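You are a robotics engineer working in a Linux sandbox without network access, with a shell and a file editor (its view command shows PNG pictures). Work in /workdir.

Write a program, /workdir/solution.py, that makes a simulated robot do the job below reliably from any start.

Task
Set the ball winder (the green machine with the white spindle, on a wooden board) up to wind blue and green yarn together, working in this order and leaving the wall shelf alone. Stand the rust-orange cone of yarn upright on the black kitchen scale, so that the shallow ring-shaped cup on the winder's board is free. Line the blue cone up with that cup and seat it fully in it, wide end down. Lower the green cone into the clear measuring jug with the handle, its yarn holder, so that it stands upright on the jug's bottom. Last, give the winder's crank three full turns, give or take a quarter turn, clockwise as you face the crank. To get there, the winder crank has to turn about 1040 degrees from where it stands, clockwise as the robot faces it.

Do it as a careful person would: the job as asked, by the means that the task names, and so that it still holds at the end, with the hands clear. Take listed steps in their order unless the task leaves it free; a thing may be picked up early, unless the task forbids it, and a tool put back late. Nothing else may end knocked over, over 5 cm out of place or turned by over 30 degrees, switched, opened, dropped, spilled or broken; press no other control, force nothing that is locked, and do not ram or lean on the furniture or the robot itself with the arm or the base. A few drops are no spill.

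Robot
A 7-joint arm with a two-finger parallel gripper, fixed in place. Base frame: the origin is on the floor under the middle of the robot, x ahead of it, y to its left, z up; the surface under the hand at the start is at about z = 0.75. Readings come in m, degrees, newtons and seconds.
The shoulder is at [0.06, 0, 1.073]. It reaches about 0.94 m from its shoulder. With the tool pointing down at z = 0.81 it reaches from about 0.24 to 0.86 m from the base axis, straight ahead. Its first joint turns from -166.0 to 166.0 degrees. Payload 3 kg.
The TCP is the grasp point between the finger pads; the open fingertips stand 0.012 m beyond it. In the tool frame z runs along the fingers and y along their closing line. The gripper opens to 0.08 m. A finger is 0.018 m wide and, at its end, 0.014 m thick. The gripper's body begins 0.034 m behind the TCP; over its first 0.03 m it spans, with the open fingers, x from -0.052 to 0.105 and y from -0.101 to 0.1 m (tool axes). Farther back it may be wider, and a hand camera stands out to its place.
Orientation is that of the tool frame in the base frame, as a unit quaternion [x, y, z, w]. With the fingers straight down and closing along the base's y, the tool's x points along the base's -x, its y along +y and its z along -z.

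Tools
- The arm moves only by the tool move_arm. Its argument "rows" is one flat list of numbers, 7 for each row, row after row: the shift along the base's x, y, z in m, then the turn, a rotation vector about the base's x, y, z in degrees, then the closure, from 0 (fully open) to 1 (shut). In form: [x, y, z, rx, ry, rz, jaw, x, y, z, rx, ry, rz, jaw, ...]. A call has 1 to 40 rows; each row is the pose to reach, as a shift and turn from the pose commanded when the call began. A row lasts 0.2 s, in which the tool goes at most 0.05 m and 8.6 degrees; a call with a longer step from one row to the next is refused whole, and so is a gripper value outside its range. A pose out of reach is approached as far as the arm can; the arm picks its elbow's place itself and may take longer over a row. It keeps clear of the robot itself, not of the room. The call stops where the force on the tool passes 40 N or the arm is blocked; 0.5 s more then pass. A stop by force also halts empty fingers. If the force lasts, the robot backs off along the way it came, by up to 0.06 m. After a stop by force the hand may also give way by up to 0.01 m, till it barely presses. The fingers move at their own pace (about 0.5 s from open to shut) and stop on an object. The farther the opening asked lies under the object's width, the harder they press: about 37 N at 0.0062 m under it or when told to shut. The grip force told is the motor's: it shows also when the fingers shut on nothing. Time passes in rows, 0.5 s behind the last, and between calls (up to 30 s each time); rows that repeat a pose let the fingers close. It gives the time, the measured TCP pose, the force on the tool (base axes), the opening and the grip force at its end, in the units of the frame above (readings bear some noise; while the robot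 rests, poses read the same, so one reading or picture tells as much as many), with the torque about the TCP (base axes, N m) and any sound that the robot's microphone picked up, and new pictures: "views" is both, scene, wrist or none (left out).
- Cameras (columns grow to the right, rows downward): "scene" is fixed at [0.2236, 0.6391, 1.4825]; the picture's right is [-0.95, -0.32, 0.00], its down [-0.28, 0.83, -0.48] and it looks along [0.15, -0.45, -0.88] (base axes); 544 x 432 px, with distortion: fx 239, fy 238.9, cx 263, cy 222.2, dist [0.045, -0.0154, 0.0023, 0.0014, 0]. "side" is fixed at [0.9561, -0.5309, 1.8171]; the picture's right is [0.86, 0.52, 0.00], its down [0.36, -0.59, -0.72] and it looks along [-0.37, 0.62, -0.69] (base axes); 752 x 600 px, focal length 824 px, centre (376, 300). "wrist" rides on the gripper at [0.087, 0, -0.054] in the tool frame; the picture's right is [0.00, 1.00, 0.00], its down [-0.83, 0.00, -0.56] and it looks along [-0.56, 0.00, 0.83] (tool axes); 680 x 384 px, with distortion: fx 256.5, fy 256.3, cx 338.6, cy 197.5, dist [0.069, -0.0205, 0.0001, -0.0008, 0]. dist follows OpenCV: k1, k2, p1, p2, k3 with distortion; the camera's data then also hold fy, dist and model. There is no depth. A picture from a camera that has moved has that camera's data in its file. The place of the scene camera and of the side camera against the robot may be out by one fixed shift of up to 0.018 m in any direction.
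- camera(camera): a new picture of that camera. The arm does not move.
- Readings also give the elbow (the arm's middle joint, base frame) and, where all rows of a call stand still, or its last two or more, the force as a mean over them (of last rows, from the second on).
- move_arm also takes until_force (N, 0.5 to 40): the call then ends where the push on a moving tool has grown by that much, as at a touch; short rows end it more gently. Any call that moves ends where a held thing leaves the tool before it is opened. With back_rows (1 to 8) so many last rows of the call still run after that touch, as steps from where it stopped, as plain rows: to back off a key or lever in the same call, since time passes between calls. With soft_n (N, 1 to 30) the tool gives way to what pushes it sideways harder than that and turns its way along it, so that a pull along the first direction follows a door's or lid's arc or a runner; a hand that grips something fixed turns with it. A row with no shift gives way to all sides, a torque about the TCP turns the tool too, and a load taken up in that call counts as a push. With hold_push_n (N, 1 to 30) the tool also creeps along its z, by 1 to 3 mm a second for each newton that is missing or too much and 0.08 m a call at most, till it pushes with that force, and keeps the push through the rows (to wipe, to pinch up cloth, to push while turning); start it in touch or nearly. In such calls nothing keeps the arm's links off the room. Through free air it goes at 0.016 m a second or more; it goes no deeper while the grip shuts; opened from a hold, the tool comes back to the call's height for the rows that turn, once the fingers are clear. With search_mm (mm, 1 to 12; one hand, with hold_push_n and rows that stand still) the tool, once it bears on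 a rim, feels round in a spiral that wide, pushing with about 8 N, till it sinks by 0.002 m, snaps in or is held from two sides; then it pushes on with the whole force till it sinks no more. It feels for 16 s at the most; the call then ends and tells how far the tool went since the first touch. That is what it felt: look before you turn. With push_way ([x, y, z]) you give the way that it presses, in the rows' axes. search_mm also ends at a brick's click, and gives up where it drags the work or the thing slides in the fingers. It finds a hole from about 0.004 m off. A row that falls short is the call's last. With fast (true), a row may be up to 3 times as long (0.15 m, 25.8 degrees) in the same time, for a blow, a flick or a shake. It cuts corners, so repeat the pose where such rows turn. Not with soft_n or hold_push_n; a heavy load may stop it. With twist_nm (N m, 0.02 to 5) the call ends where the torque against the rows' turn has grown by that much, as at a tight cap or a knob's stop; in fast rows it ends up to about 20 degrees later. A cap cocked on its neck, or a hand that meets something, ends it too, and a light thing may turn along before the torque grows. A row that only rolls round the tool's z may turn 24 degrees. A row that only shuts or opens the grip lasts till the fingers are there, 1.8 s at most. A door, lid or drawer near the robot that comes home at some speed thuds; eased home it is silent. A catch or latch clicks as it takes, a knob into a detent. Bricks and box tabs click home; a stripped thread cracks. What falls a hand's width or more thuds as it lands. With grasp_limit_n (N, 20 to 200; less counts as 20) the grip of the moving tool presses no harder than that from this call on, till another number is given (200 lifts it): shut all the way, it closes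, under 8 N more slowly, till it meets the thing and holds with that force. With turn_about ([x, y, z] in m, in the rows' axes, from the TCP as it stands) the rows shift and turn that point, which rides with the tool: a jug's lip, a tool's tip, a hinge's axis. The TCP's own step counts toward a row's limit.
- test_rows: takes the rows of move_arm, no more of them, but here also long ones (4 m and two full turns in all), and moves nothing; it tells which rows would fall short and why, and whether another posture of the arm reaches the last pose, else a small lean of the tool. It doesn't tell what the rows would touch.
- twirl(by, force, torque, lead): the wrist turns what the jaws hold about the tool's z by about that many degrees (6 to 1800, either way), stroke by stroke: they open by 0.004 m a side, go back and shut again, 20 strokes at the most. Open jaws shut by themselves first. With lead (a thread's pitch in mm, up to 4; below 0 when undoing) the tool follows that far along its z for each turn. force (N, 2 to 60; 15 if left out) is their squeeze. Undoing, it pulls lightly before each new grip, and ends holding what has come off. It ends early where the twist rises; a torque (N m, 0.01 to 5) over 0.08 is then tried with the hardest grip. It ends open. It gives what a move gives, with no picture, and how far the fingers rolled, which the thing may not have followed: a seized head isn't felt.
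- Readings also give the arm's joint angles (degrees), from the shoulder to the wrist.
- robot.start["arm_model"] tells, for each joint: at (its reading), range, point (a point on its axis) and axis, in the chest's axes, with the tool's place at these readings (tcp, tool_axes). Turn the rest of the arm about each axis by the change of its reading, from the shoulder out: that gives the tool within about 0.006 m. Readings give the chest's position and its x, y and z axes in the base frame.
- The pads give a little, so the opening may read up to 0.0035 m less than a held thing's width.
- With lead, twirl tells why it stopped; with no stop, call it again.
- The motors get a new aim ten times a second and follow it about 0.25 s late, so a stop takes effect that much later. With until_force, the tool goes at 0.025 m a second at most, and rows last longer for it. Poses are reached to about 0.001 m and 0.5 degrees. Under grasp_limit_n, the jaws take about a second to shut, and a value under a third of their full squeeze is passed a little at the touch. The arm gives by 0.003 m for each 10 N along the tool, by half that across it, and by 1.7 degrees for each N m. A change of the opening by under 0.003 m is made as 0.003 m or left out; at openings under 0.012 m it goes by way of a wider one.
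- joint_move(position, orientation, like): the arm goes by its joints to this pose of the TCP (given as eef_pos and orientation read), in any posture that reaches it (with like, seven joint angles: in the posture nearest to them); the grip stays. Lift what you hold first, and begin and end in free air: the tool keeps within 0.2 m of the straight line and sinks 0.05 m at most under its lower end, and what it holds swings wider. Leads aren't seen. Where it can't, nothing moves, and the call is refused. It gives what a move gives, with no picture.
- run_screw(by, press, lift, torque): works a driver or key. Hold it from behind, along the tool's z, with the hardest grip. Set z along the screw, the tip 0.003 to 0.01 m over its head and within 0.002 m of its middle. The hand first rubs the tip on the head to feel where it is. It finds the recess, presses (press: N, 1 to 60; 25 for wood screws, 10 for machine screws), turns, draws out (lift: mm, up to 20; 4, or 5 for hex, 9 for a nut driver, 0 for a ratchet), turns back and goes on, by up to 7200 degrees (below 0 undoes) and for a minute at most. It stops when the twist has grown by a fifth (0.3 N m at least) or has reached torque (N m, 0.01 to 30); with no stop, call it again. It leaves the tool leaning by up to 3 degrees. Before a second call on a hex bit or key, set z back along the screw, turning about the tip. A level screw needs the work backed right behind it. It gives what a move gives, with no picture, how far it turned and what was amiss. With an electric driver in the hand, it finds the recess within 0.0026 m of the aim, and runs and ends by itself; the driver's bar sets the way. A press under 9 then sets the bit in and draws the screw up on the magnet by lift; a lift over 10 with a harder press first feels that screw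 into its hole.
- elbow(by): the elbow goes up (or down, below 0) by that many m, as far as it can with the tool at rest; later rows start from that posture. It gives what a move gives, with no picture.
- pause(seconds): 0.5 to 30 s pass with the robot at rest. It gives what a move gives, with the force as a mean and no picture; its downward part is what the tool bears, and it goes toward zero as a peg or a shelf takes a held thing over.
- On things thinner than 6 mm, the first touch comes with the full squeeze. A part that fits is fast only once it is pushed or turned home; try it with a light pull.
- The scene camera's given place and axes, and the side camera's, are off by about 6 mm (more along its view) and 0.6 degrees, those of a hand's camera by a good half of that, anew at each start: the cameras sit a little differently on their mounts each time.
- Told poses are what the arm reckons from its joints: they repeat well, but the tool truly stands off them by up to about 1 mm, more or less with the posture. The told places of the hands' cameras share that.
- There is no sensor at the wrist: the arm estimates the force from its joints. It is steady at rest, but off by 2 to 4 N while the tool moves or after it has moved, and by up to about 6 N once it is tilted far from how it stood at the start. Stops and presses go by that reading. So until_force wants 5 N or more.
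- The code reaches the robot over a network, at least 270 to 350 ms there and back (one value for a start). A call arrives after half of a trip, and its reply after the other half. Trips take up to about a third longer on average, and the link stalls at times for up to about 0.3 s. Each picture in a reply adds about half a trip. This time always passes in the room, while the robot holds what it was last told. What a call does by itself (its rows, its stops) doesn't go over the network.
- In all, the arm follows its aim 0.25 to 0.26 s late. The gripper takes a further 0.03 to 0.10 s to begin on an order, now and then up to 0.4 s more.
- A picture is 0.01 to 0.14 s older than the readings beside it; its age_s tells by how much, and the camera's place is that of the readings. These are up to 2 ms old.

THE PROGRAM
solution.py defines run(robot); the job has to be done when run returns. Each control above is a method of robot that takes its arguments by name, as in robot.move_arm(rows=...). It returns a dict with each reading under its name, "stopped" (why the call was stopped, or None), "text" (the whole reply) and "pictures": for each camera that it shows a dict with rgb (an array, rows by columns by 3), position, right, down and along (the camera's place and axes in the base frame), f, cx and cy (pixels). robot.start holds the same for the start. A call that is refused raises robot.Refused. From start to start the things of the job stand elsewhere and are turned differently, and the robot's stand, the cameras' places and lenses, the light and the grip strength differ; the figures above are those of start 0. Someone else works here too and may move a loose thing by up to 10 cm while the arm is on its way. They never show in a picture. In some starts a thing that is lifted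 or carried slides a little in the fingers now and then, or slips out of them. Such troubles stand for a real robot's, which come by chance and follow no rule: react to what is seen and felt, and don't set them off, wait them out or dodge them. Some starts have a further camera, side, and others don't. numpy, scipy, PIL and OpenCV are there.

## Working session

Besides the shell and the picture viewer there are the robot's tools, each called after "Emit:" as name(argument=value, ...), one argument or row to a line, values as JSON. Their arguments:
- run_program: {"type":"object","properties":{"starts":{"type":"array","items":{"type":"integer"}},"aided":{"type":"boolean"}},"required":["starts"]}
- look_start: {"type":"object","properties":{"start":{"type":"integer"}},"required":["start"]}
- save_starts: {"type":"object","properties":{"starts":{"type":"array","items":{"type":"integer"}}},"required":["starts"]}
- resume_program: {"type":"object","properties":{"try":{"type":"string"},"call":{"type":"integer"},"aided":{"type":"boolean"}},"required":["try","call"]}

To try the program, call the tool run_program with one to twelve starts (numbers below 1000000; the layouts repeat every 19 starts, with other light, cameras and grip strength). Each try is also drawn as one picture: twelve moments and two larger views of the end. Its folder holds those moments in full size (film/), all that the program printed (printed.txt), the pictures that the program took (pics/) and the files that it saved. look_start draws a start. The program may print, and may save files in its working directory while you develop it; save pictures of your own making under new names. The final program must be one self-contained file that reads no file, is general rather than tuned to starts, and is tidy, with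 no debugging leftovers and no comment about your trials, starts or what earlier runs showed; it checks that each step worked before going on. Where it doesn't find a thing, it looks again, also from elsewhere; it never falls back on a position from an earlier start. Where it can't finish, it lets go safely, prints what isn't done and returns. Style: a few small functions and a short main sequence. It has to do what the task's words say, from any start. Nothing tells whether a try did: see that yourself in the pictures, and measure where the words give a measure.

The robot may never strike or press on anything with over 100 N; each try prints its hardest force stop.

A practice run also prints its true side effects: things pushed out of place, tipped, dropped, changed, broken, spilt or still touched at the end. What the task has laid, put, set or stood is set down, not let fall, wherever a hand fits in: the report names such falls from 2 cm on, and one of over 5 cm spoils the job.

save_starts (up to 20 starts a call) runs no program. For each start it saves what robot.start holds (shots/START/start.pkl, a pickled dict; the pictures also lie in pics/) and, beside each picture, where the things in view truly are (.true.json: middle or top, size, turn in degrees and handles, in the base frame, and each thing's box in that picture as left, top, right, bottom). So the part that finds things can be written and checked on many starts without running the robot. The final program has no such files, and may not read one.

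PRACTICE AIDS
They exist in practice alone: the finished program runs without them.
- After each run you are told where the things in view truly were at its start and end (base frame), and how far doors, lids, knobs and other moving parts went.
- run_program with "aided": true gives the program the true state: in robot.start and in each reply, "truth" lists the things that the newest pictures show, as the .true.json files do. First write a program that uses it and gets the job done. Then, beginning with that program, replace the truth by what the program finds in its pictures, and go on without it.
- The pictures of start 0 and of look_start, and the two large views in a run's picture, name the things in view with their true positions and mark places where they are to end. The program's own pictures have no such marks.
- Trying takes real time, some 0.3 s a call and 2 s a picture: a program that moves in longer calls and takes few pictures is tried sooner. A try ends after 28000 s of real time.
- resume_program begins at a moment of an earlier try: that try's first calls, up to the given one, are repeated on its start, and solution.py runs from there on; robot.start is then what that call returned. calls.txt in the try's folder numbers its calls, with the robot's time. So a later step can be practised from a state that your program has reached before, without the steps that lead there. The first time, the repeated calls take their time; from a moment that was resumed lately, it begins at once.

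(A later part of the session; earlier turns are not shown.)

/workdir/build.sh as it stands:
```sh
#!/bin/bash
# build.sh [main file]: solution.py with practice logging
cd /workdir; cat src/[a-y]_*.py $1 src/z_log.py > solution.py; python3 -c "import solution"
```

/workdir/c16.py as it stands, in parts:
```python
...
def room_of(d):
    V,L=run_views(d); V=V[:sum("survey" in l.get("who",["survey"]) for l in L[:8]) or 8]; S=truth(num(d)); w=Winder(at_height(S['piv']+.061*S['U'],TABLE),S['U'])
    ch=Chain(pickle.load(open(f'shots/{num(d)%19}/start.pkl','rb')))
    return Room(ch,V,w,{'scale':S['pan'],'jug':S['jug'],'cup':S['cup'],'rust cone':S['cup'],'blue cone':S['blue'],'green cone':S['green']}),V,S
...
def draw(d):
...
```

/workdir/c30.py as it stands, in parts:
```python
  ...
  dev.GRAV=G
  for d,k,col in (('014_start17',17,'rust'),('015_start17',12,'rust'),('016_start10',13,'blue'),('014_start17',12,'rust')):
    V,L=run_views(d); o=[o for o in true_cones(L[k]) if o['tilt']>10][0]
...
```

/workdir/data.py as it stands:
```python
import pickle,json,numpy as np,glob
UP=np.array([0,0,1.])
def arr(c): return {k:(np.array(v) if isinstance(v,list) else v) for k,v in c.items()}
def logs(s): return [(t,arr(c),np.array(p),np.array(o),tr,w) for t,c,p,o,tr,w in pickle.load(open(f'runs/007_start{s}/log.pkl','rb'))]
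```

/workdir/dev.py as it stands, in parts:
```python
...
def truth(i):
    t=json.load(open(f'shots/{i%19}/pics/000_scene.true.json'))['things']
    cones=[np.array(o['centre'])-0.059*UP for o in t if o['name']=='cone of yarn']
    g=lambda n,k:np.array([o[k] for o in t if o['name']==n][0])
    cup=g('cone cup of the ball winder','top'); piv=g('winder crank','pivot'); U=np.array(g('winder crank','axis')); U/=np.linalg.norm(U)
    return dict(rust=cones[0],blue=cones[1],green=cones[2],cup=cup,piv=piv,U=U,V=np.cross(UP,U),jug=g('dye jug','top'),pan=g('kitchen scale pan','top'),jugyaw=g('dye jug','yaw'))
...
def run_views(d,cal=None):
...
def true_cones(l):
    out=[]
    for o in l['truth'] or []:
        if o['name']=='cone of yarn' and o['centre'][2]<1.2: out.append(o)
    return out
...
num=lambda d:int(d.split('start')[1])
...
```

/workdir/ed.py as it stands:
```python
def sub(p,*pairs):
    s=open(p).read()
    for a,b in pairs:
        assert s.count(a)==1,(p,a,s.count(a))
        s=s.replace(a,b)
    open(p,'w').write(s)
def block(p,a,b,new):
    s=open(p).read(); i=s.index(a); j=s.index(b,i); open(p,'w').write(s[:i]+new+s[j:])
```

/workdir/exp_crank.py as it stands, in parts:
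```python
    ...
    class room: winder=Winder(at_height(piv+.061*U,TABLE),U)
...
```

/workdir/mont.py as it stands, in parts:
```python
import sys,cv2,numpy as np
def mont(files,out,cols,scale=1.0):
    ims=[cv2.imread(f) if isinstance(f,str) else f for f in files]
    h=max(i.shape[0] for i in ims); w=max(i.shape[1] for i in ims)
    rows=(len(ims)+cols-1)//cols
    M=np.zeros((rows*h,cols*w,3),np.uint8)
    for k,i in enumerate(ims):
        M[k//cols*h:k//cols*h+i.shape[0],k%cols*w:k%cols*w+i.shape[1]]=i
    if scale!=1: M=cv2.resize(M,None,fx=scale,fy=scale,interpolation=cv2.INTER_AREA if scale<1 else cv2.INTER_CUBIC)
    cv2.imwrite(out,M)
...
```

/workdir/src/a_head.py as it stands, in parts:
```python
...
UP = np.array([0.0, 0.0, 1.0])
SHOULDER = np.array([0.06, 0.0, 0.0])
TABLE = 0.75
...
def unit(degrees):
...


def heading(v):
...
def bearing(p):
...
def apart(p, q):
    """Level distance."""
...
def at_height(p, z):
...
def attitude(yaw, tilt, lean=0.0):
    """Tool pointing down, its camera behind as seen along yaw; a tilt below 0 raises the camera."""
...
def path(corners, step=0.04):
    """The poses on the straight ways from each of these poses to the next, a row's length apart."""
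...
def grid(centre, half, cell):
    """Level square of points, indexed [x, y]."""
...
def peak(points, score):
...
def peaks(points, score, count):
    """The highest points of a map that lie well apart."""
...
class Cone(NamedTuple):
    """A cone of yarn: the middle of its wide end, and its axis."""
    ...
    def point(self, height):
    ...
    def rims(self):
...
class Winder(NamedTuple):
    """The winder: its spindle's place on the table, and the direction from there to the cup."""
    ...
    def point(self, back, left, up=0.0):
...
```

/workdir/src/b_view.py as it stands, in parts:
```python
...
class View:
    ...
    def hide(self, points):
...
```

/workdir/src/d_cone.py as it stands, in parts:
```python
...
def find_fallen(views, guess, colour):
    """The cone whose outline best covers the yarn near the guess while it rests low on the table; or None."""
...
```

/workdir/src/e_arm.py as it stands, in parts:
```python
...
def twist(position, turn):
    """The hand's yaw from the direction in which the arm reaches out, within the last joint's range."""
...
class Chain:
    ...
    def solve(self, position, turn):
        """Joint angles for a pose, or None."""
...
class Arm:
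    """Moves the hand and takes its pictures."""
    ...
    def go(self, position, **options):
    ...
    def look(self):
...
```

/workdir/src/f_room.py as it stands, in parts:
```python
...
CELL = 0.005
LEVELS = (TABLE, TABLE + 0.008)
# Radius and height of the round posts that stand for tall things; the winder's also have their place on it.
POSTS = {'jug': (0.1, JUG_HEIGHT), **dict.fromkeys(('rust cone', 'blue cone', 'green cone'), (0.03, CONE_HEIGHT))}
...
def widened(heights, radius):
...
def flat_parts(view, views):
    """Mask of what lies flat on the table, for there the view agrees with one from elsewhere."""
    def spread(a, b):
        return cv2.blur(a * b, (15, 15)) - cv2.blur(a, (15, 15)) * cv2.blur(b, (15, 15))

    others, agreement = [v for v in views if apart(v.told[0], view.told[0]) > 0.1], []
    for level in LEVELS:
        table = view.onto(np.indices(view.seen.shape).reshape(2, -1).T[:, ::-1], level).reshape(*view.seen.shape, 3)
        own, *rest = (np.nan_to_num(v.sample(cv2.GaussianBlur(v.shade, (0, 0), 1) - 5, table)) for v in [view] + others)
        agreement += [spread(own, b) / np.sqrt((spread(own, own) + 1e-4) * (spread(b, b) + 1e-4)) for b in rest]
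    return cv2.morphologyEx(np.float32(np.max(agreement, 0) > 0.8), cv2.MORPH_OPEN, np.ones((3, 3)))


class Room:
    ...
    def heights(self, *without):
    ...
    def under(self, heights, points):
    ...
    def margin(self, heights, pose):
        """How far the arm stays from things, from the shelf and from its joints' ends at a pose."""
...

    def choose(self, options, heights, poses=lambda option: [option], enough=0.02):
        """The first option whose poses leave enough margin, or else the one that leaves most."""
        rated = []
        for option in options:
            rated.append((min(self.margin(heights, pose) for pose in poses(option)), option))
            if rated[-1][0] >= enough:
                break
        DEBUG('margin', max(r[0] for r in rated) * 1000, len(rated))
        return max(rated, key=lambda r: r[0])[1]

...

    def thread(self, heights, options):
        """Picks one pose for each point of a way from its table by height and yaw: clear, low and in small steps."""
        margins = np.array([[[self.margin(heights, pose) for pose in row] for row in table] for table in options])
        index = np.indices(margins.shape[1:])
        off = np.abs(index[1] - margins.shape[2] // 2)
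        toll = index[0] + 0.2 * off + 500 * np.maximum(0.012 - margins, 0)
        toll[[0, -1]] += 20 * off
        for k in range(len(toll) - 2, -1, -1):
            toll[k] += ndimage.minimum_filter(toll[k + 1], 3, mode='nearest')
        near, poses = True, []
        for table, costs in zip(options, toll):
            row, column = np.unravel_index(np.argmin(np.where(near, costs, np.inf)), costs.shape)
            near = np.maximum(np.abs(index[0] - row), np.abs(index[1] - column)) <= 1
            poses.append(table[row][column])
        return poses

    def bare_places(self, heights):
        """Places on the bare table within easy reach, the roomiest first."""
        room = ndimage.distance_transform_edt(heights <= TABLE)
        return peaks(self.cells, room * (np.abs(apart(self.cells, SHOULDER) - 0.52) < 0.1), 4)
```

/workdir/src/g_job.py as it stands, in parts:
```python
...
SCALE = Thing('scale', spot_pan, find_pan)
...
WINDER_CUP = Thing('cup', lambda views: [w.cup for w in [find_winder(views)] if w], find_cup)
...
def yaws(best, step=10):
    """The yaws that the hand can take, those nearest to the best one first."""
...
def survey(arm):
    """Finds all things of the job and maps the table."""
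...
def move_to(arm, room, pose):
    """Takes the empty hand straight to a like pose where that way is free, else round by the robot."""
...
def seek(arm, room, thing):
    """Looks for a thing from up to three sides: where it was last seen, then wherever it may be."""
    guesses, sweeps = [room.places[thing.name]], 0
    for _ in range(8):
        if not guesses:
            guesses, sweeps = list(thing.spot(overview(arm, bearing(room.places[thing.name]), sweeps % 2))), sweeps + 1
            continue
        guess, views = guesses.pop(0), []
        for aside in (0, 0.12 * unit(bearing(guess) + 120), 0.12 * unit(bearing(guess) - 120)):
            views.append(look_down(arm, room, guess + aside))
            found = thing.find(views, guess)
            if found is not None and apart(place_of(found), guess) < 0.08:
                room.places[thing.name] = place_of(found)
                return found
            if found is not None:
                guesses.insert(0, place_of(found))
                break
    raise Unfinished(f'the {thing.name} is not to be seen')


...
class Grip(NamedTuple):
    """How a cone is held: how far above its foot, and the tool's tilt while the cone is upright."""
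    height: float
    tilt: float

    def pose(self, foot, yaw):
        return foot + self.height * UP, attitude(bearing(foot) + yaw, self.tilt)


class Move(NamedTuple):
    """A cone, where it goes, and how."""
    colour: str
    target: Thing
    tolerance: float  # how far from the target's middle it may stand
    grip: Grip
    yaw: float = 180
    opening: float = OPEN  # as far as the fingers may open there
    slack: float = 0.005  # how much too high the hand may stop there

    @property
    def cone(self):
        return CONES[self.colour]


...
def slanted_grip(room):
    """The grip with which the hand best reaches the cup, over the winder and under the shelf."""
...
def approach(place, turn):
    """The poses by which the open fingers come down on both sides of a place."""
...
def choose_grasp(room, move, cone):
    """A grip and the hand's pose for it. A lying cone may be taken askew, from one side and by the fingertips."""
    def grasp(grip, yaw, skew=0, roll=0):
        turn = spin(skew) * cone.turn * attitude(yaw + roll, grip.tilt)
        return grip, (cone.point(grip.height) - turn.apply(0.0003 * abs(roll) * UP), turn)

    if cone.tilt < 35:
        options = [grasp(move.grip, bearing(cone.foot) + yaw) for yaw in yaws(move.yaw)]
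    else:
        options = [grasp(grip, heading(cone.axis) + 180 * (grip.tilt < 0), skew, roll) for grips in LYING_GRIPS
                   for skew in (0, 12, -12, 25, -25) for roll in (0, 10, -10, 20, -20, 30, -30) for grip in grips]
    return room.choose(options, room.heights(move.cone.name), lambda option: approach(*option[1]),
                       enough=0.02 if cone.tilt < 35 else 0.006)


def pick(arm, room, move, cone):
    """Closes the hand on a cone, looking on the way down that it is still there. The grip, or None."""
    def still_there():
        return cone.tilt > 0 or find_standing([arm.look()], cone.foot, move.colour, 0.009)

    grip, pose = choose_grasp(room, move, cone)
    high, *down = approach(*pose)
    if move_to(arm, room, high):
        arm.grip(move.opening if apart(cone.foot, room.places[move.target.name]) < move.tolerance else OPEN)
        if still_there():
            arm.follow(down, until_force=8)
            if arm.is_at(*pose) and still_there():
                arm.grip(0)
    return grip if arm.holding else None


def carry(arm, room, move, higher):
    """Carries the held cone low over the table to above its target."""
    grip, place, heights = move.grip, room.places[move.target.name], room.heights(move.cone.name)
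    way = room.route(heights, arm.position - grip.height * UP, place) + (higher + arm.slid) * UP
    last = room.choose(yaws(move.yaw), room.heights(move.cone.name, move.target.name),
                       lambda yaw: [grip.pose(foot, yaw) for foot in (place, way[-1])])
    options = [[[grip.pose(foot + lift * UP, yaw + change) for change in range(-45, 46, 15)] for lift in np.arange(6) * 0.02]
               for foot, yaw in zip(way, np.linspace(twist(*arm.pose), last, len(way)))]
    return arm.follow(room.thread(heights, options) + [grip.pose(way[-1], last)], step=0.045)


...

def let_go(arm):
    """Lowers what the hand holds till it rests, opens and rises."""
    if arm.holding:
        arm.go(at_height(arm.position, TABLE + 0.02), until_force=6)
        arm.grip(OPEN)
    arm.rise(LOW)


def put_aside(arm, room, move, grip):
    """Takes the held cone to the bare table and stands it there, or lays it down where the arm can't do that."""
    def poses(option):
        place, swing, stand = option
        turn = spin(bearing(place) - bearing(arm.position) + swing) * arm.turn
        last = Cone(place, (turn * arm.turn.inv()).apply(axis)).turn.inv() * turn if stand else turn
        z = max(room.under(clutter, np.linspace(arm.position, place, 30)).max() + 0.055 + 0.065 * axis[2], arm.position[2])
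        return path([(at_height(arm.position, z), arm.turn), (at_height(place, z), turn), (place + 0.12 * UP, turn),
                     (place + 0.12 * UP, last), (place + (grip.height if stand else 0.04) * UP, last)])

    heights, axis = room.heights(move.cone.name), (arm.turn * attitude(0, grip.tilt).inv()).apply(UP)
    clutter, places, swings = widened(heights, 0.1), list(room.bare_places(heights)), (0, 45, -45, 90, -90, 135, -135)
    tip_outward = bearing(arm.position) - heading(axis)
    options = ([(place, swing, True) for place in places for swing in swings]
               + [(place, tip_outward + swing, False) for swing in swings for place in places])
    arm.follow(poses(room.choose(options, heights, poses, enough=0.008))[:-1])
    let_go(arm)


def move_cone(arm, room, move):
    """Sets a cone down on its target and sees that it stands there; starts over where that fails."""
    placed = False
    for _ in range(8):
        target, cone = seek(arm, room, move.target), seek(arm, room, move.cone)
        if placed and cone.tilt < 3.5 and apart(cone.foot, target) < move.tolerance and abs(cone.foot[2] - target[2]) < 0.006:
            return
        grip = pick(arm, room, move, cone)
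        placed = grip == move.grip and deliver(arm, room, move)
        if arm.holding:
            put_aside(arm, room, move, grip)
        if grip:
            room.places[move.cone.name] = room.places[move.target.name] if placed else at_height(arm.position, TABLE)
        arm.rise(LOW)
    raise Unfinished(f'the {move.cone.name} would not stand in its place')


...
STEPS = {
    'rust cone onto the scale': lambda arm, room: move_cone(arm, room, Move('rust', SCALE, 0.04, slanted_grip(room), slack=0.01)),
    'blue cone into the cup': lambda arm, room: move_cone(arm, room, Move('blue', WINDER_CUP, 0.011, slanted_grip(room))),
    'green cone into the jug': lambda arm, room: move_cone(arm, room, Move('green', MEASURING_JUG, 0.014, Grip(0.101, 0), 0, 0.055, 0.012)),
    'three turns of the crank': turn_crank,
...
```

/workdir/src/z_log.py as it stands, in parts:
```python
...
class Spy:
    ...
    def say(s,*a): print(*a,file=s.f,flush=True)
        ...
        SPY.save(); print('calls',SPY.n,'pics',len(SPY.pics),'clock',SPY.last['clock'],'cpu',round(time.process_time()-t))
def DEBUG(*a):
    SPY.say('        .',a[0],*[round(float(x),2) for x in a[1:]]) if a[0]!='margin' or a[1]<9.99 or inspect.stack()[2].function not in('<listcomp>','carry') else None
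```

```bash
cd /workdir; python3 rs.py 020
```

```text
== 020_start12 calls 192 pics 41 clock 433.1 cpu 26 | winds 2 picks 3
   pan 0.43 0.79 | jug 0.29 0.33 | margin -1.4 9.0 | down 0.86/0.0538 0.86/0.0531 0.868/0.048 | cup 0.66 0.69 | lean 1.23 2.99 | knob 0.58 0.65
   161 t356 4 wind/turn_crank [0.56,-0.297,0.772] r0.58 tw30 ti20 w 0.0259 F [3.2,-1.9,2.0] STOP 1: the force on the tool changed by as mu
== 020_start13 calls 175 pics 39 clock 400.7 cpu 26 | winds 1 picks 3
   pan 0.46 0.77 | jug 0.26 0.37 | margin 2.21 10.0 | down 0.861/0.0535 0.858/0.0541 0.861/0.0515 | cup 0.54 0.67 | lean 0.04 1.81 | knob 0.39 0.6
== 020_start2 calls 166 pics 39 clock 371.1 cpu 26 | winds 1 picks 3
   pan 0.41 0.66 | jug 0.16 0.32 | margin 7.29 15.0 | down 0.86/0.0538 0.859/0.0535 0.861/0.0515 | cup 0.53 0.68 | lean 1.13 1.39 | knob 0.36 0.46
   9 joint_move REFUSED it found no way there; nothing moved
== 020_start4 calls 212 pics 49 clock 481.9 cpu 38 | winds 1 picks 4
   pan 0.42 0.8 | jug 0.23 0.29 | margin -37.5 2.81 | down 0.86/0.054 0.883/0.0495 0.883/0.0495 0.883/0.0495 0.859/0.054 0.861/0.0515 | cup 0.56 0.57 | lean 0.49 1.24 | knob 0.71 0.75
    cone [0.784 0.463 0.829] tilt 7 yaw 132.0 
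    cone [0.786 0.462 0.866] tilt 7 yaw 132.0 
    cone [0.784 0.463 0.887] tilt 8 yaw 132.0 
   86 t196 22 put_aside [0.786,0.462,0.967] r0.86 tw190 ti-33 w 0.0495 F [-1.3,2.0,-3.5] STOP 4: the arm was blocked (hand on something ou
    cone [0.78 0.462 0.829] tilt 7 yaw 132.0 
== 020_start8 calls 190 pics 44 clock 421.6 cpu 33 | winds 1 picks 4
   pan 0.43 0.79 | jug 0.18 0.22 | margin -0.05 12.98 | down 0.866/0.052 0.869/0.0507 0.86/0.0512 | cup 0.55 0.69 | lean 0.85 1.1 | knob 0.45 0.55
   61 t131 33 carry/deliver [0.321,0.353,0.871] r0.44 tw119 ti-30 w 0.0 F [0.8,0.3,-1.7] STOP 7: LOST is now the me 
== 020_start9 calls 245 pics 64 clock 572.3 cpu 76 | winds 0 picks 9
   pan 0.45 0.78 | jug 0.29 | margin 6.59 8.02 | down 0.864/0.0524 | cup 0.73 0.74 | lean 0.42 | fallen 1.15 1.31
   9 joint_move REFUSED it found no way there; nothing moved
   10 t14 7 swing/travel/sweep [-0.088,0.268,1.15] r0.31 tw0 ti-8 w 0.08 F [0.5,1.2,0.9]  out of reach,approached as far as the arm can: r
   11 joint_move REFUSED it found no way there; nothing moved
   12 t15 5 swing/travel/sweep [-0.089,0.267,1.15] r0.31 tw0 ti-8 w 0.08 F [1.0,1.1,0.4]  out of reach,approached as far as the arm can: r
   66 t130 38 carry/deliver [0.596,0.08,0.871] r0.54 tw108 ti-33 w 0.0 F [0.1,-0.1,-1.3] STOP 10: LOST is now the m 
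    cone [ 0.644 -0.027 0.779] tilt 96 yaw -93.0 
   87 t184 38 put_aside [0.175,0.505,0.941] r0.52 tw32 ti27 w 0.0 F [0.4,-1.1,2.0] STOP 25: LOST is now the m 
    cone [0.164 0.499 0.779] tilt 96 yaw -155.0 
    cone [0.169 0.472 0.779] tilt 96 yaw -9.0 
    cone [0.18 0.42 0.779] tilt 96 yaw -13.0 
    cone [0.181 0.421 0.779] tilt 96 yaw -11.0 
    cone [0.18 0.421 0.779] tilt 96 yaw -12.0 
   244 t568 7 put_aside [0.195,0.462,0.864] r0.48 tw180 ti26 w 0.0 F [0.3,3.7,-3.6] STOP 7: LOST is now the me 
```

```bash
cd /workdir; cat > lg.sh <<'E'
#!/bin/bash
# lg.sh dir from to [cone filter]: compact log
awk -v a=$2 -v b=$3 '{n=$1+0; if(n>0)k=n; if(k>=a&&k<=b)print}' runs/$1/log.txt | grep -v "^      crank" | awk -v pat="${4:-tilt [1-9]}" '/^      cone/{if($0!~pat)next; gsub(/ +/," "); sub(/ cone/,"        . c")}{print}' | sed -E 's/ q \[[^]]*\]//; s/stopped in row ([0-9]+): the/STOP\1/; s/\/(move_cone|seek|turn_crank)//; s/ (seek|move_cone)//g; s/^ +\. /. /; s/move_ //; s/, /,/g; s/ F \[[^]]*\]//; s/out of reach,approached as far as the arm can/OOR/; s/force on the tool changed.*/touch/; s/held thing left.*/LOST/; s/margin/m/; s/travel\/move_to/trav/; s/look_down/ld/; s/ yaw / y/; s/ t[0-9]+ / /' | cut -c1-135 | awk '/^\./{printf " %s",$0; next}{printf "\n%s",$0}'
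E
./lg.sh 020_start4 72 100; echo; ./lg.sh 020_start9 66 135
```

```text
72 PIC 24 still_there pick . stand 0.83 0.89
73 4 pick [0.556,0.17,0.842] r0.52 tw-80 ti-33 w 0.08  
74 PIC 25 still_there pick . stand 0.83 0.76
75 4 grip/pick [0.556,0.17,0.842] r0.52 tw-80 ti-33 w 0.0538  
76 38 carry/deliver [0.52,0.473,0.869] r0.66 tw86 ti-33 w 0.0524  
77 21 carry/deliver [0.787,0.462,0.883] r0.86 tw190 ti-33 w 0.0495  
78 PIC 26 deliver . c [0.784 0.463 0.829] tilt 7 y132.0 rel [ -3. 1. -54.] . cup 0.64
79 4 set_down/deliver [0.787,0.462,0.883] r0.86 tw190 ti-33 w 0.0495 STOP2 touch
80 4 carry/deliver [0.79,0.462,0.92] r0.86 tw190 ti-33 w 0.0495  
81 PIC 27 deliver . c [0.786 0.462 0.866] tilt 7 y132.0 rel [ -4. 0. -54.] . cup 0.6
82 5 set_down/deliver [0.788,0.462,0.883] r0.86 tw190 ti-33 w 0.0495 STOP3 touch . m 2.81 30.0
83 5 carry/deliver [0.788,0.463,0.941] r0.86 tw190 ti-33 w 0.0495  
84 PIC 28 deliver . c [0.784 0.463 0.887] tilt 8 y132.0 rel [ -4. 0. -54.] . cup 0.61
85 5 set_down/deliver [0.788,0.462,0.883] r0.86 tw190 ti-33 w 0.0495 STOP3 touch . m -37.5 56.0
86 22 put_aside [0.786,0.462,0.967] r0.86 tw190 ti-33 w 0.0495 STOP4 arm was blocked (hand on something outside); the commanded 
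87 6 let_go/put_aside [0.786,0.462,0.883] r0.86 tw190 ti-33 w 0.0495 STOP3 touch
88 4 grip/let_go/put_aside [0.786,0.462,0.883] r0.86 tw190 ti-33 w 0.0796  
89 3 rise/let_go/put_aside [0.786,0.462,0.94] r0.86 tw190 ti-33 w 0.0796   . m 12.58 42.0
90 12 trav/ld [0.566,0.321,1.04] r0.60 tw190 ti-33 w 0.0796  
91 joint 0 swing/trav [0.566,0.322,1.04] r0.60 tw180 ti-34 w 0.0796  
92 11 trav/ld [0.753,0.44,0.949] r0.82 tw180 ti-34 w 0.0796  
93 PIC 29 ld . c [0.78 0.462 0.829] tilt 7 y132.0 rel [ 27. 22. -120.] . cup 0.56 . m 12.88 42.0
94 2 move_to/ld [0.752,0.439,0.98] r0.82 tw180 ti-34 w 0.0796  
95 PIC 30 ld . c [0.78 0.462 0.829] tilt 7 y132.0 rel [ 28. 23. -152.] . m 12.0 42.0
96 4 move_to/ld [0.648,0.491,1.01] r0.77 tw180 ti-34 w 0.0796  
97 PIC 31 ld . c [0.78 0.462 0.829] tilt 7 y132.0 rel [ 132. -29. -181.] . stand 0.51 0.73 . stand 0.89 0.79 . lean 6.34 . m 9.38 30.0
98 8 trav/pick [0.52,0.384,1.04] r0.60 tw180 ti-34 w 0.0796  
99 joint 0 swing/trav [0.568,0.319,1.04] r0.60 tw191 ti0 w 0.0796  
100 14 trav/pick [0.787,0.457,0.922] r0.86 tw190 ti-29 w 0.0796  

66 38 carry/deliver [0.596,0.08,0.871] r0.54 tw108 ti-33 w 0.0 STOP10 LOST
67 3 rise [0.595,0.08,0.94] r0.54 tw108 ti-33 w 0.0  
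68 4 grip/ld [0.595,0.08,0.94] r0.54 tw108 ti-33 w 0.08   . m 15.64 21.0
69 6 trav/ld [0.595,0.08,1.041] r0.54 tw108 ti-33 w 0.08  
70 joint 0 swing/trav [0.594,0.197,1.04] r0.57 tw145 ti-21 w 0.08  
71 joint 0 swing/trav [0.598,0.265,1.04] r0.60 tw180 ti-34 w 0.08  
72 12 trav/ld [0.821,0.374,0.95] r0.85 tw180 ti-34 w 0.08  
73 PIC 21 ld . c [ 0.644 -0.027 0.779] tilt 96 y-93.0 rel [-177. -400. -171.] . cup 0.73 . m 23.78 7.0
74 12 trav/ld [0.599,0.265,1.041] r0.60 tw180 ti-34 w 0.08  
75 joint 0 swing/trav [0.562,0.105,1.04] r0.51 tw132 ti-34 w 0.08  
76 4 trav/ld [0.562,0.105,1.01] r0.51 tw132 ti-34 w 0.08  
77 PIC 22 ld . c [ 0.644 -0.027 0.779] tilt 96 y-93.0 rel [ 82. -132. -231.] . m 24.0 1.0
78 4 move_to/ld [0.483,0.192,1.01] r0.46 tw131 ti-34 w 0.08  
79 PIC 23 ld . c [ 0.644 -0.027 0.779] tilt 96 y-93.0 rel [ 161. -218. -231.] . stand 0.36 0.78 . stand 0.39 0.86 . m 24.0 1.0
80 6 move_to/ld [0.524,-0.001,1.01] r0.46 tw131 ti-34 w 0.08  
81 PIC 24 ld . c [ 0.644 -0.027 0.779] tilt 96 y-93.0 rel [ 120. -26. -231.] . stand 0.34 0.64 . stand 0.33 0.54 . fallen 1.38 . m 6.59 55.0
82 4 trav/pick [0.524,-0.001,1.04] r0.46 tw131 ti-34 w 0.08  
83 joint 0 swing/trav [0.659,-0.035,1.04] r0.60 tw166 ti27 w 0.08  
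84 7 trav/pick [0.679,-0.036,0.9] r0.62 tw165 ti26 w 0.08  
85 5 pick [0.676,-0.045,0.778] r0.62 tw167 ti27 w 0.08  
86 4 grip/pick [0.676,-0.045,0.778] r0.62 tw167 ti27 w 0.0559   . m 16.79 21.0
87 38 put_aside [0.175,0.505,0.941] r0.52 tw32 ti27 w 0.0 STOP25 LOST
88 4 grip/ld [0.174,0.505,0.942] r0.52 tw32 ti27 w 0.08   . m 15.61 39.0
89 6 trav/ld [0.175,0.505,1.04] r0.52 tw32 ti27 w 0.08  
90 joint 0 swing/trav [0.422,0.423,1.04] r0.56 tw104 ti3 w 0.08  
91 joint 0 swing/trav [0.598,0.265,1.039] r0.60 tw180 ti-34 w 0.08  
92 12 trav/ld [0.821,0.375,0.95] r0.85 tw180 ti-34 w 0.08  
93 PIC 25 ld . c [0.164 0.499 0.779] tilt 96 y-155.0 rel [-657. 124. -172.] . cup 0.75 . m 23.77 7.0
94 12 trav/ld [0.598,0.265,1.04] r0.60 tw180 ti-34 w 0.08  
95 joint 0 swing/trav [0.139,0.482,1.04] r0.49 tw132 ti-34 w 0.08  
96 4 trav/ld [0.14,0.483,1.01] r0.49 tw131 ti-34 w 0.08  
97 PIC 26 ld . c [0.164 0.499 0.779] tilt 96 y-155.0 rel [ 24. 16. -231.] . m 24.31 1.0
98 4 move_to/ld [0.03,0.44,1.01] r0.44 tw131 ti-34 w 0.08  
99 PIC 27 ld . c [0.164 0.499 0.779] tilt 96 y-155.0 rel [ 134. 59. -231.] . stand 0.28 0.61 . stand 0.24 0.56 . m 24.31 1.0
100 6 move_to/ld [0.224,0.409,1.01] r0.44 tw131 ti-34 w 0.08  
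101 PIC 28 ld . c [0.164 0.499 0.779] tilt 96 y-155.0 rel [ -60. 90. -231.] . stand 0.28 0.62 . stand 0.24 0.59 . fallen 1.35 . m 9.11 1.0
102 4 trav/pick [0.223,0.409,1.04] r0.44 tw131 ti-34 w 0.08  
103 joint 0 swing/trav [0.176,0.467,1.04] r0.48 tw35 ti27 w 0.08  
104 7 trav/pick [0.176,0.467,0.9] r0.48 tw35 ti26 w 0.08  
105 5 pick [0.175,0.468,0.776] r0.48 tw35 ti27 w 0.08  
106 4 grip/pick [0.175,0.468,0.776] r0.48 tw35 ti27 w 0.0527   . m 8.02 31.0
107 29 put_aside [0.175,0.505,0.83] r0.52 tw180 ti27 w 0.0527  
108 3 let_go/put_aside [0.175,0.505,0.776] r0.52 tw180 ti27 w 0.0527 STOP3 touch
109 4 grip/let_go/put_aside [0.175,0.505,0.776] r0.52 tw180 ti27 w 0.0798  
110 6 rise/let_go/put_aside [0.175,0.505,0.94] r0.52 tw180 ti27 w 0.0798   . m 15.65 3.0
111 6 trav/ld [0.175,0.504,1.04] r0.52 tw180 ti27 w 0.0798  
112 joint 0 swing/trav [0.598,0.264,1.04] r0.60 tw180 ti-34 w 0.0798  
113 12 trav/ld [0.821,0.374,0.949] r0.85 tw180 ti-34 w 0.0798  
114 PIC 29 ld . c [0.169 0.472 0.779] tilt 96 y-9.0 rel [-652. 98. -170.] . cup 0.74 . m 23.77 7.0
115 12 trav/ld [0.598,0.266,1.041] r0.60 tw180 ti-34 w 0.0798  
116 joint 0 swing/trav [0.139,0.483,1.04] r0.49 tw131 ti-34 w 0.0798  
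117 4 trav/ld [0.14,0.482,1.01] r0.49 tw131 ti-34 w 0.0798  
118 PIC 30 ld . c [0.169 0.472 0.779] tilt 96 y-9.0 rel [ 30. -10. -231.] . m 24.31 1.0
119 4 move_to/ld [0.031,0.44,1.011] r0.44 tw131 ti-34 w 0.0798  
120 PIC 31 ld . c [0.169 0.472 0.779] tilt 96 y-9.0 rel [ 138. 32. -232.] . stand 0.28 0.6 . stand 0.26 0.58 . m 24.31 1.0
121 6 move_to/ld [0.224,0.41,1.01] r0.44 tw131 ti-34 w 0.0798  
122 PIC 32 ld . c [0.169 0.472 0.779] tilt 96 y-9.0 rel [ -54. 62. -231.] . stand 0.28 0.54 . stand 0.27 0.47 . fallen 1.39 . m 25.33 1.0
123 4 move_to/ld [0.121,0.396,1.01] r0.40 tw130 ti-34 w 0.0798  
124 PIC 33 ld . c [0.169 0.472 0.779] tilt 96 y-9.0 rel [ 48. 76. -231.] . m 27.56 1.0
125 4 move_to/ld [0.014,0.352,1.009] r0.35 tw130 ti-34 w 0.0798  
126 PIC 34 ld . c [0.169 0.472 0.779] tilt 96 y-9.0 rel [ 155. 120. -230.] . stand 0.31 0.41 . stand 0.3 0.55 . m 27.55 1.0
127 6 move_to/ld [0.205,0.324,1.01] r0.36 tw130 ti-34 w 0.0798  
128 PIC 35 ld . c [0.169 0.472 0.779] tilt 96 y-9.0 rel [ -36. 148. -231.] . stand 0.39 0.26 . stand 0.31 0.38 . fallen 1.15 . m 11.91 2.0
129 4 trav/pick [0.206,0.324,1.04] r0.36 tw131 ti-34 w 0.0798  
130 joint 0 swing/trav [0.177,0.507,1.04] r0.52 tw180 ti17 w 0.0798  
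131 7 trav/pick [0.177,0.507,0.9] r0.52 tw180 ti17 w 0.0798  
132 5 pick [0.178,0.507,0.776] r0.52 tw180 ti17 w 0.0798  
133 4 grip/pick [0.177,0.507,0.776] r0.52 tw180 ti17 w 0.0517   . m 26.8 29.0
134 8 put_aside [0.191,0.455,0.83] r0.47 tw180 ti17 w 0.0517  
135 3 let_go/put_aside [0.19,0.455,0.776] r0.47 tw180 ti17 w 0.052 STOP3 touch
```

```bash
cd /workdir; cat > c31.py <<'E'
from c16 import *
d='020_start9'; room,V,S=room_of(d); room.places['rust cone']=S['pan']
H=room.heights('blue cone'); print([p.round(2).tolist() for p in room.bare_places(H)])
p=np.array([.175,.505,TABLE])
for ti in (-70,-55,55):
  for tw in range(-90,200,45):
    pose=(p+.092*UP,attitude(bearing(p)+tw,ti)); q=room.chain.solve(*pose)
    print(ti,tw,round(room.margin(H,pose)*1000),None if q is None else np.degrees(q).round().astype(int))
mont([draw(d)],'v/a.png',1)
E
python3 c31.py
```

```text
[[0.19, 0.46, 0.75], [0.16, 0.41, 0.75], [0.18, 0.5, 0.75], [0.62, 0.08, 0.75]]
-70 -90 6 [ 58  35   0 116  64  81  27]
-70 -45 -11 [ 64  52   0  84  32 109  23]
-70 0 7 [ 77  63   0  62   0 126   0]
-70 45 7 [ 90  52   0  84 -32 109 -23]
-70 90 0 [ 97  35   0 116 -64  81 -27]
-70 135 -4 [  92   23    0  139 -113   62  -17]
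-70 180 -1000 None
-55 -90 20 [ 62  28   0 121  59  67  32]
-55 -45 24 [66 42  0 96 27 92 22]
-55 0 17 [ 77  49   0  82   0 104   0]
-55 45 15 [ 88  42   0  96 -27  92 -22]
-55 90 22 [ 92  28   0 121 -59  67 -32]
-55 135 20 [  86   19    0  138 -109   44  -27]
-55 180 -1000 None
55 -90 -1000 None
55 -45 -1000 None
55 0 -1000 None
55 45 2 [  69   19    0  138  109   44 -153]
55 90 16 [  62   28    0  121   59   67 -148]
55 135 6 [  66   42    0   96   27   92 -158]
55 180 17 [  77   49    0   82    0  104 -180]
_start9 rust ti-33 pick m13 tw190->130 min m12 3.0s z 4 4 4 4 4 2 2 2 2 2 2 2 3 3 3 3 3 3 3 3 3 3 3
_start9 blue ti-33 pick m22 tw90->190 min m11 3.6s z 2 2 2 2 2 2 6 6 6 5 4 6 4 4 2 2 2 2 2 2 2 2 2 4 6 4 4 4 4
_start9 green ti0 pick m16 tw200->-60 min m19 1.1s z 2 2 17 17 17 17 17 17
```

View /workdir/v/a.png

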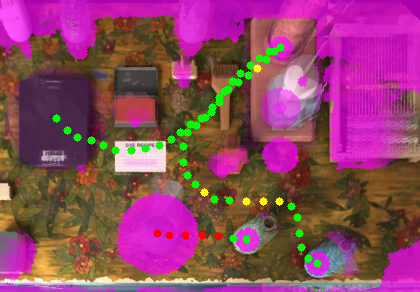

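```bash
cd /workdir; cat > c31.py <<'E'
from c16 import *
d='020_start9'; room,V,S=room_of(d); H=np.full_like(room.ground,TABLE); room.winder=Winder(room.winder.point(2,0),room.winder.along)
for r in (.35,.5,.65):
  p=at_height(SHOULDER+r*unit(20),TABLE); print('r',r,'   heading of the tip 0,45,..315   | stand at tw -90..180')
  for ti in (-90,-80,-70,-60,-50,50,60,70,80):
    out=[]
    for hd in range(0,360,45):
        ax=Rot.from_rotvec(96*unit(20+hd+90),degrees=True).apply(UP); c=Cone(p+.029*UP-.059*ax,ax)
        turn=c.turn*attitude(heading(c.axis)+180*(ti<0),ti); out.append(min(room.margin(H,q) for q in approach(c.point(.092),turn)))
    st=[room.margin(H,(p+.092*UP,attitude(20+tw,ti))) for tw in range(-90,200,45)]
    f=lambda a:' '.join(f'{x*1000:3.0f}' if x>-.5 else '  .' for x in a)
    print(f'{ti:4}',f(out),'|',f(st))
E
python3 c31.py
```

```text
r 0.35    heading of the tip 0,45,..315   | stand at tw -90..180
 -90  11   .   .   4   4   4   6  10 |  37  37  37  37  37  37   .
 -80  13  -6   .   .  -5   8  13  13 |  50  50  50  50  50  50   .
 -70  13  10   .   .   .  13  13  13 |  54  63  63  63  54  48   .
 -60  -3  -3   .   .   .  -3  -3  -3 |  47  58  63  58  47  39   .
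 -50 -21 -21   .   .   . -21 -21 -21 |  41  51  55  51  41  30   .
  50  13  13  13  13   .  13  13  13 |   .   .   .  30  38  38  38
  60  13  13  13  13   .  13  13  13 |   .   .   .  21  21  21  21
  70  13  13  13  13   .  13  13  13 |   .   .   .   5   5   5   5
  80  13  13  13   8  -5   8  13  13 |   .   .   .  -9  -9  -9  -9
r 0.5    heading of the tip 0,45,..315   | stand at tw -90..180
 -90  13   .  13   8   4   8  13  13 |  37  37   .  37  37  37   .
 -80  13   .   .   8   4   8  13  13 |  50  50  50  50  50  50   .
 -70  13  -5   .   .   4  13  13  13 |  56  63  63  63  56  44   .
 -60  -3  -3   .   .   .  -3  -3  -3 |  50  67  76  67  50  35   .
 -50 -21 -21   .   .   . -21 -21 -21 |  43  59  66  59  43  27   .
  50  13  13  13  13   .  13  13  13 |   .   .   .  27  38  38  38
  60  13  13  13  13   .  13  13  13 |   .   .   .  21  21  21  21
  70  13  13  13  13   4  13  13  13 |   .   .   .   5   5   5   5
  80  13  13  13   8   4   8  13  13 |   .   .   .  -9  -9  -9  -9
r 0.65    heading of the tip 0,45,..315   | stand at tw -90..180
 -90  13   .  13  13  13  13  13  13 |  37   .   .   .  37  37   .
 -80  13   .   4  13   4  13  13  13 |  50   .   .   .  50  47   .
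 -70  13   .   .  13   4  13  13  13 |  60   .   .   .  60  39   .
 -60   .   .   .   .  -3  -3  -3  -3 |  54   .   .   .  54  32   .
 -50   .   .   .   .   . -21 -21   . |  48  48   .  49  48  25   .
  50   .   .  13  13   .  13  13   . |   .   .   .  25  38  38   .
  60   .  13  13  13   4  13  13  13 |   .   .   .  21  21   .   .
  70  13  13  13  13   4  13  13  13 |   .   .   .   5   5   .   .
  80  13  13  13  13   4  13  13  13 |   .   .   .  -9  -9   .   .
```

```bash
cd /workdir; python3 - <<'E'
from ed import *
sub('src/f_room.py',
('''LEVELS = (TABLE, TABLE + 0.008)
''','''CLEAR = [0.012, 0.028]
'''),
('for level in LEVELS:','for level in (TABLE, TABLE + 0.008):'))
block('src/f_room.py','    def choose(','    def thread(','''    def choose(self, options, heights, poses=lambda option: [option], enough=0.02, least=-np.inf):
        """The first option whose poses leave enough margin, or else the one that leaves most; None under the least."""
        best = None
        for option in options:
            margins = (self.margin(heights, pose) for pose in poses(option))
            margin = min(itertools.accumulate(margins, min), key=lambda m: m)
            if margin > least:
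                best, least = option, margin
            if margin >= enough:
                break
        DEBUG('margin', max(least, -9) * 1000)
        return best

    def route(self, heights, start, end, radius):
        """The way for the underside of a carried thing of that radius: low, and over bare table where it can."""
        clutter, reach = widened(heights, radius + 0.01) - TABLE, apart(self.cells, SHOULDER)
        toll = np.float32(1 + 100 * (clutter + ndimage.gaussian_filter(clutter, 4))
                          + 10 * np.maximum(reach - 0.65, 0) + 40 * np.maximum(0.36 - reach, 0))
        to_go, cross = np.float32(1e6 * (apart(self.cells, end) > CELL)), cv2.getStructuringElement(cv2.MORPH_CROSS, (3, 3))
        for _ in range(400):
            to_go = np.minimum.reduce([to_go, cv2.erode(to_go, cross) + toll, cv2.erode(to_go, None) + 1.4 * toll])
        way, around = [start], grid(np.zeros(3), CELL, CELL).reshape(-1, 3)
        while apart(way[-1], end) > 2 * CELL and len(way) < 400:
            way.append(peak(way[-1] + around, -self.under(to_go, way[-1] + around))[0])
        way = np.array([start, *ndimage.gaussian_filter1d(way, 3, axis=0, mode='nearest'), end])
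        floor = widened(np.where(apart(self.cells, start) < 0.06, np.minimum(heights, start[2] + 0.01), heights), radius)
        way[:, 2] = TABLE + np.maximum(1.1 * (ndimage.maximum_filter(self.under(floor, way), 13) - TABLE) + CLEAR[0], CLEAR[1])
        return np.array([way[0], *way[6:-3:6], way[-1]])

''')
sub('src/f_room.py',
('''            margins = (self.margin(heights, pose) for pose in poses(option))
            margin = min(itertools.accumulate(margins, min), key=lambda m: m)
''','''            margin = np.inf
            for pose in poses(option):
                margin = min(margin, self.margin(heights, pose)) if margin > least else margin
'''),
('''            poses.append(table[row][column])
        return poses
''','''            poses.append(table[row][column])
        return poses if min(self.margin(heights, pose) for pose in poses) > -0.012 else None
'''),
('''clear, low and in small steps."""''','''clear, low and in small steps.
        None where there is no way through."""'''))
s=open('src/f_room.py').read(); i=s.index('    def bare_places')
open('src/f_room.py','w').write(s[:i]+'''    def bare_places(self, heights, near):
        """Places on the bare table within easy reach; first the roomy ones that are near."""
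        room = CELL * ndimage.distance_transform_edt(heights <= TABLE)
        fit = (room > 0.045) & (np.abs(apart(self.cells, SHOULDER) - 0.52) < 0.16)
        return list(peaks(self.cells, np.where(fit, np.minimum(room, 0.11) - 0.1 * apart(self.cells, near), -1), 10))
''')
sub('src/g_job.py',
('''    """How a cone is held: how far above its foot, and the tool's tilt while the cone is upright."""
    height: float
    tilt: float

    def pose(self, foot, yaw):
        return foot + self.height * UP, attitude(bearing(foot) + yaw, self.tilt)
''','''    """How a cone is held: how far above its foot, and how the tool is tilted and leaned."""
    height: float
    tilt: float
    lean: float = 0

    def pose(self, foot, yaw):
        return foot + self.height * UP, attitude(bearing(foot) + yaw, self.tilt, self.lean)
'''),
('''    slack: float = 0.005  # how much too high the hand may stop there
''',''),
("slanted_grip(room), slack=0.01)","slanted_grip(room))"),(", 0, 0.055, 0.012)",", 0, 0.055)"),
('''    return room.choose(options, room.heights(move.cone.name), lambda option: approach(*option[1]),
                       enough=0.02 if cone.tilt < 35 else 0.006)
''','''    return room.choose(options, room.heights(move.cone.name), lambda option: approach(*option[1])[::-1],
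                       enough=0.02 if cone.tilt < 35 else 0.006, least=-0.012) or (None, None)
'''),
('''    high, *down = approach(*pose)
    if move_to(arm, room, high):''','''    if grip and move_to(arm, room, approach(*pose)[0]):'''),
("arm.follow(down, until_force=8)","arm.follow(approach(*pose)[1:], until_force=8)"),
("for _ in range(8):\n        target, cone","for _ in range(14):\n        target, cone"))
block('src/g_job.py','def carry(','def let_go(','''def carry(arm, room, heights, grip, place, yaw, radius=0.045):
    """Carries the held cone low over the table to above a place, and brings the hand to that yaw there."""
    way = room.route(heights, arm.position - grip.height * UP, place, radius) + arm.slid * UP
    options = [[[grip.pose(foot + lift * UP, middle + change) for change in range(-45, 46, 15)] for lift in np.arange(6) * 0.02]
               for foot, middle in zip(way, np.linspace(twist(*arm.pose), yaw, len(way)))]
    poses = room.thread(heights, options)
    return bool(poses) and arm.follow(poses + [(poses[-1][0], grip.pose(place, yaw)[1])], step=0.045)


def set_down(arm, move, place):
    """Lowers the held cone till it touches, and lets go if that was near the place's own level."""
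    goal = place + move.grip.height * UP
    touched = not arm.follow([(at_height(goal, arm.position[2]), arm.turn), (goal - 0.025 * UP, arm.turn)], until_force=6)
    if not (touched and arm.holding and arm.position[2] < goal[2] + arm.slid + 0.013):
        return False
    arm.grip(move.opening)
    arm.go(arm.position + 0.06 * UP, until_force=10)
    return True


def deliver(arm, room, move):
    """Brings the held cone to its target, which is looked at once more before the cone goes down."""
    grip, name = move.grip, move.target.name
    for _ in range(3):
        place = room.places[name]
        yaw = room.choose(yaws(move.yaw), room.heights(move.cone.name, name),
                          lambda yaw: [grip.pose(place + z * UP, yaw) for z in (0, 0.04)])
        if arm.holding and carry(arm, room, room.heights(move.cone.name), grip, place, yaw):
            view = arm.look()
            view.hide(Cone(arm.position - grip.height * UP).rims())
            seen = move.target.find([view], place)
            if seen is None:
                return False
            room.places[name] = seen
            if apart(seen, place) < 0.03 and set_down(arm, move, seen):
                return True
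    return False


''')
block('src/g_job.py','def put_aside(','def move_cone(','''def put_aside(arm, room, move, grip):
    """Takes the held cone to the bare table and stands it there, or lays it down where the arm can't do that."""
    def ending(option):
        last, place, yaw = option
        top = at_height(place, max(TABLE + 0.12, room.under(clutter, place) + 0.05))
        return path([(top, held.pose(place, yaw)[1]), (top, last.pose(place, yaw)[1]), last.pose(place, yaw)])

    _, lean, pitch = arm.turn.as_euler('ZXY', degrees=True)
    held, radius = (grip, 0.045) if grip == move.grip else (Grip(0.04, 180 - pitch, lean), 0.1)
    heights, side = room.heights(move.cone.name), np.sign(grip.tilt)
    clutter, places = widened(heights, radius), room.bare_places(heights, arm.position)
    stand = itertools.product([grip, Grip(grip.height, grip.tilt - 15 * side)], places, yaws(twist(*arm.pose), 30))
    lay = [(Grip(0.04, grip.tilt - 96 * side), place, yaw) for yaw in yaws(90 - 90 * side, 30) for place in places]
    option = room.choose(stand, heights, lambda o: ending(o)[::-1], 0.01, least=0.003) or room.choose(lay, heights, ending, 0.01)
    if carry(arm, room, heights, held, *option[1:], radius):
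        arm.follow(ending(option)[:-1])
    let_go(arm)


''')
E
cat > exp_loop.py <<'E'

def run(robot):
    arm=Arm(robot); room=survey(arm); g=slanted_grip(room); rng=np.random.default_rng(int(room.places['jug'][0]*1e4))
    for k in range(NLOOP):
        CLEAR[:]=CLEARS[k//2%len(CLEARS)]
        SPY.say(f'#### move {k} clear {CLEAR}')
        m=Move('rust',SCALE,.04,g) if k%2==0 else Move('rust',WINDER_CUP,.011,g)
        try: move_cone(arm,room,m)
        except Unfinished as e:
            let_go(arm); print('FAILED at move',k,e); return
    print('loop done')
NLOOP=24; CLEARS=[(.012,.028),(.045,.055)]
E
sed -i 's/def DEBUG(\*a):/def DEBUG(*a):/' src/z_log.py; cat > c32.py <<'E'
from c16 import *
# offline: lying pick + put_aside plan
class F2(Fake):
    holding=False
    def follow(s,poses,**k): s.all=getattr(s,'all',[])+poses; s.position,s.turn=s.pose=poses[-1]; return True
    def rise(s,z): pass
for d,k,col in (('014_start17',17,'rust'),('015_start17',12,'rust'),('016_start10',13,'blue'),('020_start9',22,'blue'),('020_start9',26,'blue')):
    room,_,S=room_of(d); V,L=run_views(d)
    if col=='blue': room.places['rust cone']=S['pan']
    o=[o for o in true_cones(L[k]) if o['tilt']>50][0]
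    c=find_fallen(V[k:k+3],at_height(o['centre'],TABLE),col); t0=time.time()
    m=Move(col,SCALE,.04,Grip(.092,-33)); g,pose=choose_grasp(room,m,c); H=room.heights(m.cone.name)
    if g is None: print(d,'no grasp'); continue
    print(d,g,[round(room.margin(H,q)*1000) for q in approach(*pose)],round(time.time()-t0)); t0=time.time()
    a=F2(*pose); put_aside(a,room,m,g)
    if hasattr(a,'all'): print('   ',round(time.time()-t0),'s end',a.position.round(2),'tw',round(twist(*a.pose)),'tilt',round((360-a.turn.as_euler('ZXY',degrees=True)[2])%360-180),'m',min(round(room.margin(H,q)*1000) for q in a.all),'z',*[round((q[0][2]-TABLE)*100) for q in a.all])
    else: print('   no way')
E
python3 c32.py
```

```text
014_start17 Grip(height=0.06, tilt=120, lean=0) [13, 11, -5] 4
    4 s end [0.45 0.28 0.83] tw 90 tilt 24 m 13 z 16 16 16 16 16 16 17 18 18 18 18 18 16 7 7 7 7 7 12 12 12 12 12 12 8
015_start17 Grip(height=0.06, tilt=135, lean=0) [18, 14, -7] 4
    4 s end [0.36 0.38 0.83] tw 30 tilt 39 m 13 z 16 16 16 16 16 16 17 18 18 18 18 18 18 12 12 12 12 12 12 8
016_start10 Grip(height=0.092, tilt=55, lean=0) [15, 18, 13] 0
    1 s end [ 0.46 -0.24  0.87] tw 120 tilt 55 m 16 z 7 7 7 12 12 12 12 12 12 12 12 12 12 12 12 12 12 12 12
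020_start9 Grip(height=0.092, tilt=-70, lean=0) [60, 25, 7] 0
    1 s end [0.71 0.01 0.87] tw 150 tilt -70 m 15 z 12 16 16 16 15 15 15 15 15 15 15 15 15 15 15 15 15 15 15 15 12
020_start9 Grip(height=0.092, tilt=-70, lean=0) [10, 9, 10] 0
    1 s end [0.24 0.45 0.88] tw 90 tilt -70 m 9 z 11 22 22 22 20 20 20 20 20 20 20 20 20 20 20 20 20 20 20 20 16 13
```

```bash
cd /workdir; df -h . | tail -1; du -sh runs; ./build.sh exp_loop.py; cat > rl.py <<'E'
# per-move summary of a loop run
import sys,re,glob,numpy as np
from dev import truth,num,UP
for d in sorted(glob.glob(f'/workdir/runs/{sys.argv[1]}_*')):
    S=truth(num(d)); uv=lambda p:f'({(p-S["piv"])@S["U"]*100:.0f},{(p-S["piv"])@S["V"]*100:.0f})'
    print('==',d.split('/')[-1],open(d+'/printed.txt').read().strip().replace('\n',' | '))
    for part in open(d+'/log.txt').read().split('#### ')[1:]:
        L=part.split('\n'); ev=[]; want=False; w0=0
        for l in L[1:]:
            m=re.match(r'(\d+) t\d+ (\w+) (\d+) (\S+) \[(.*?)\] r(\S+) tw(\S+) ti(\S+) w (\S+) F .*? q \[.*?\] (.*)',l)
            if m:
                p=np.array(eval(m[5])); w=float(m[9]); f=m[4]
                if f.startswith('grip/pick') and w<.075:
                    w0=w
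                    if p[2]<.82: ev.append(f'{m[1]}:lypick w{w*1000:.0f}')
                    elif w<.05 or w>.056: ev.append(f'{m[1]}:pick w{w*1000:.0f}')
                elif 'left the tool' in m[10]: ev.append(f'{m[1]}:LOST {f[:9]} r{re.search(r"row (.[0-9]*)",m[10])[1]}/{m[3]}@{uv(p)}'); want=True
                elif ('stopped' in m[10] and not re.match('set_down|let_go',f)) or 'out of reach' in m[10]: ev.append(f'{m[1]}:{f[:12]} '+('OOR' if 'reach' in m[10] else m[10][18:34]))
                elif re.match('carry|put_aside|set_down',f) and w0-w>.002: ev.append(f'{m[1]}:slid{(w0-w)*1000:.0f}'); w0=w; want=True
                if f.startswith('grip/let_go'): ev.append(f'aside@{uv(p)}'); want=True
            m=re.match(r' +cone \[(.*?)\] tilt (\d+)',l)
            if m and want:
                c=np.array(m[1].split(),float)
                if all(np.linalg.norm(c[:2]-S[k][:2])>.004 for k in('blue','green')): ev.append(f'->T{m[2]}@{uv(c)}'); want=False
            if 'MOVED' in l: ev.append(re.sub(' +',' ',l)[:28])
        if ev: print('  ',L[0].replace('move ','').replace('clear ',''),*ev)
E
```

```text
/dev/vda        252G  3.4G   78G   5% /
1.9G	runs
```

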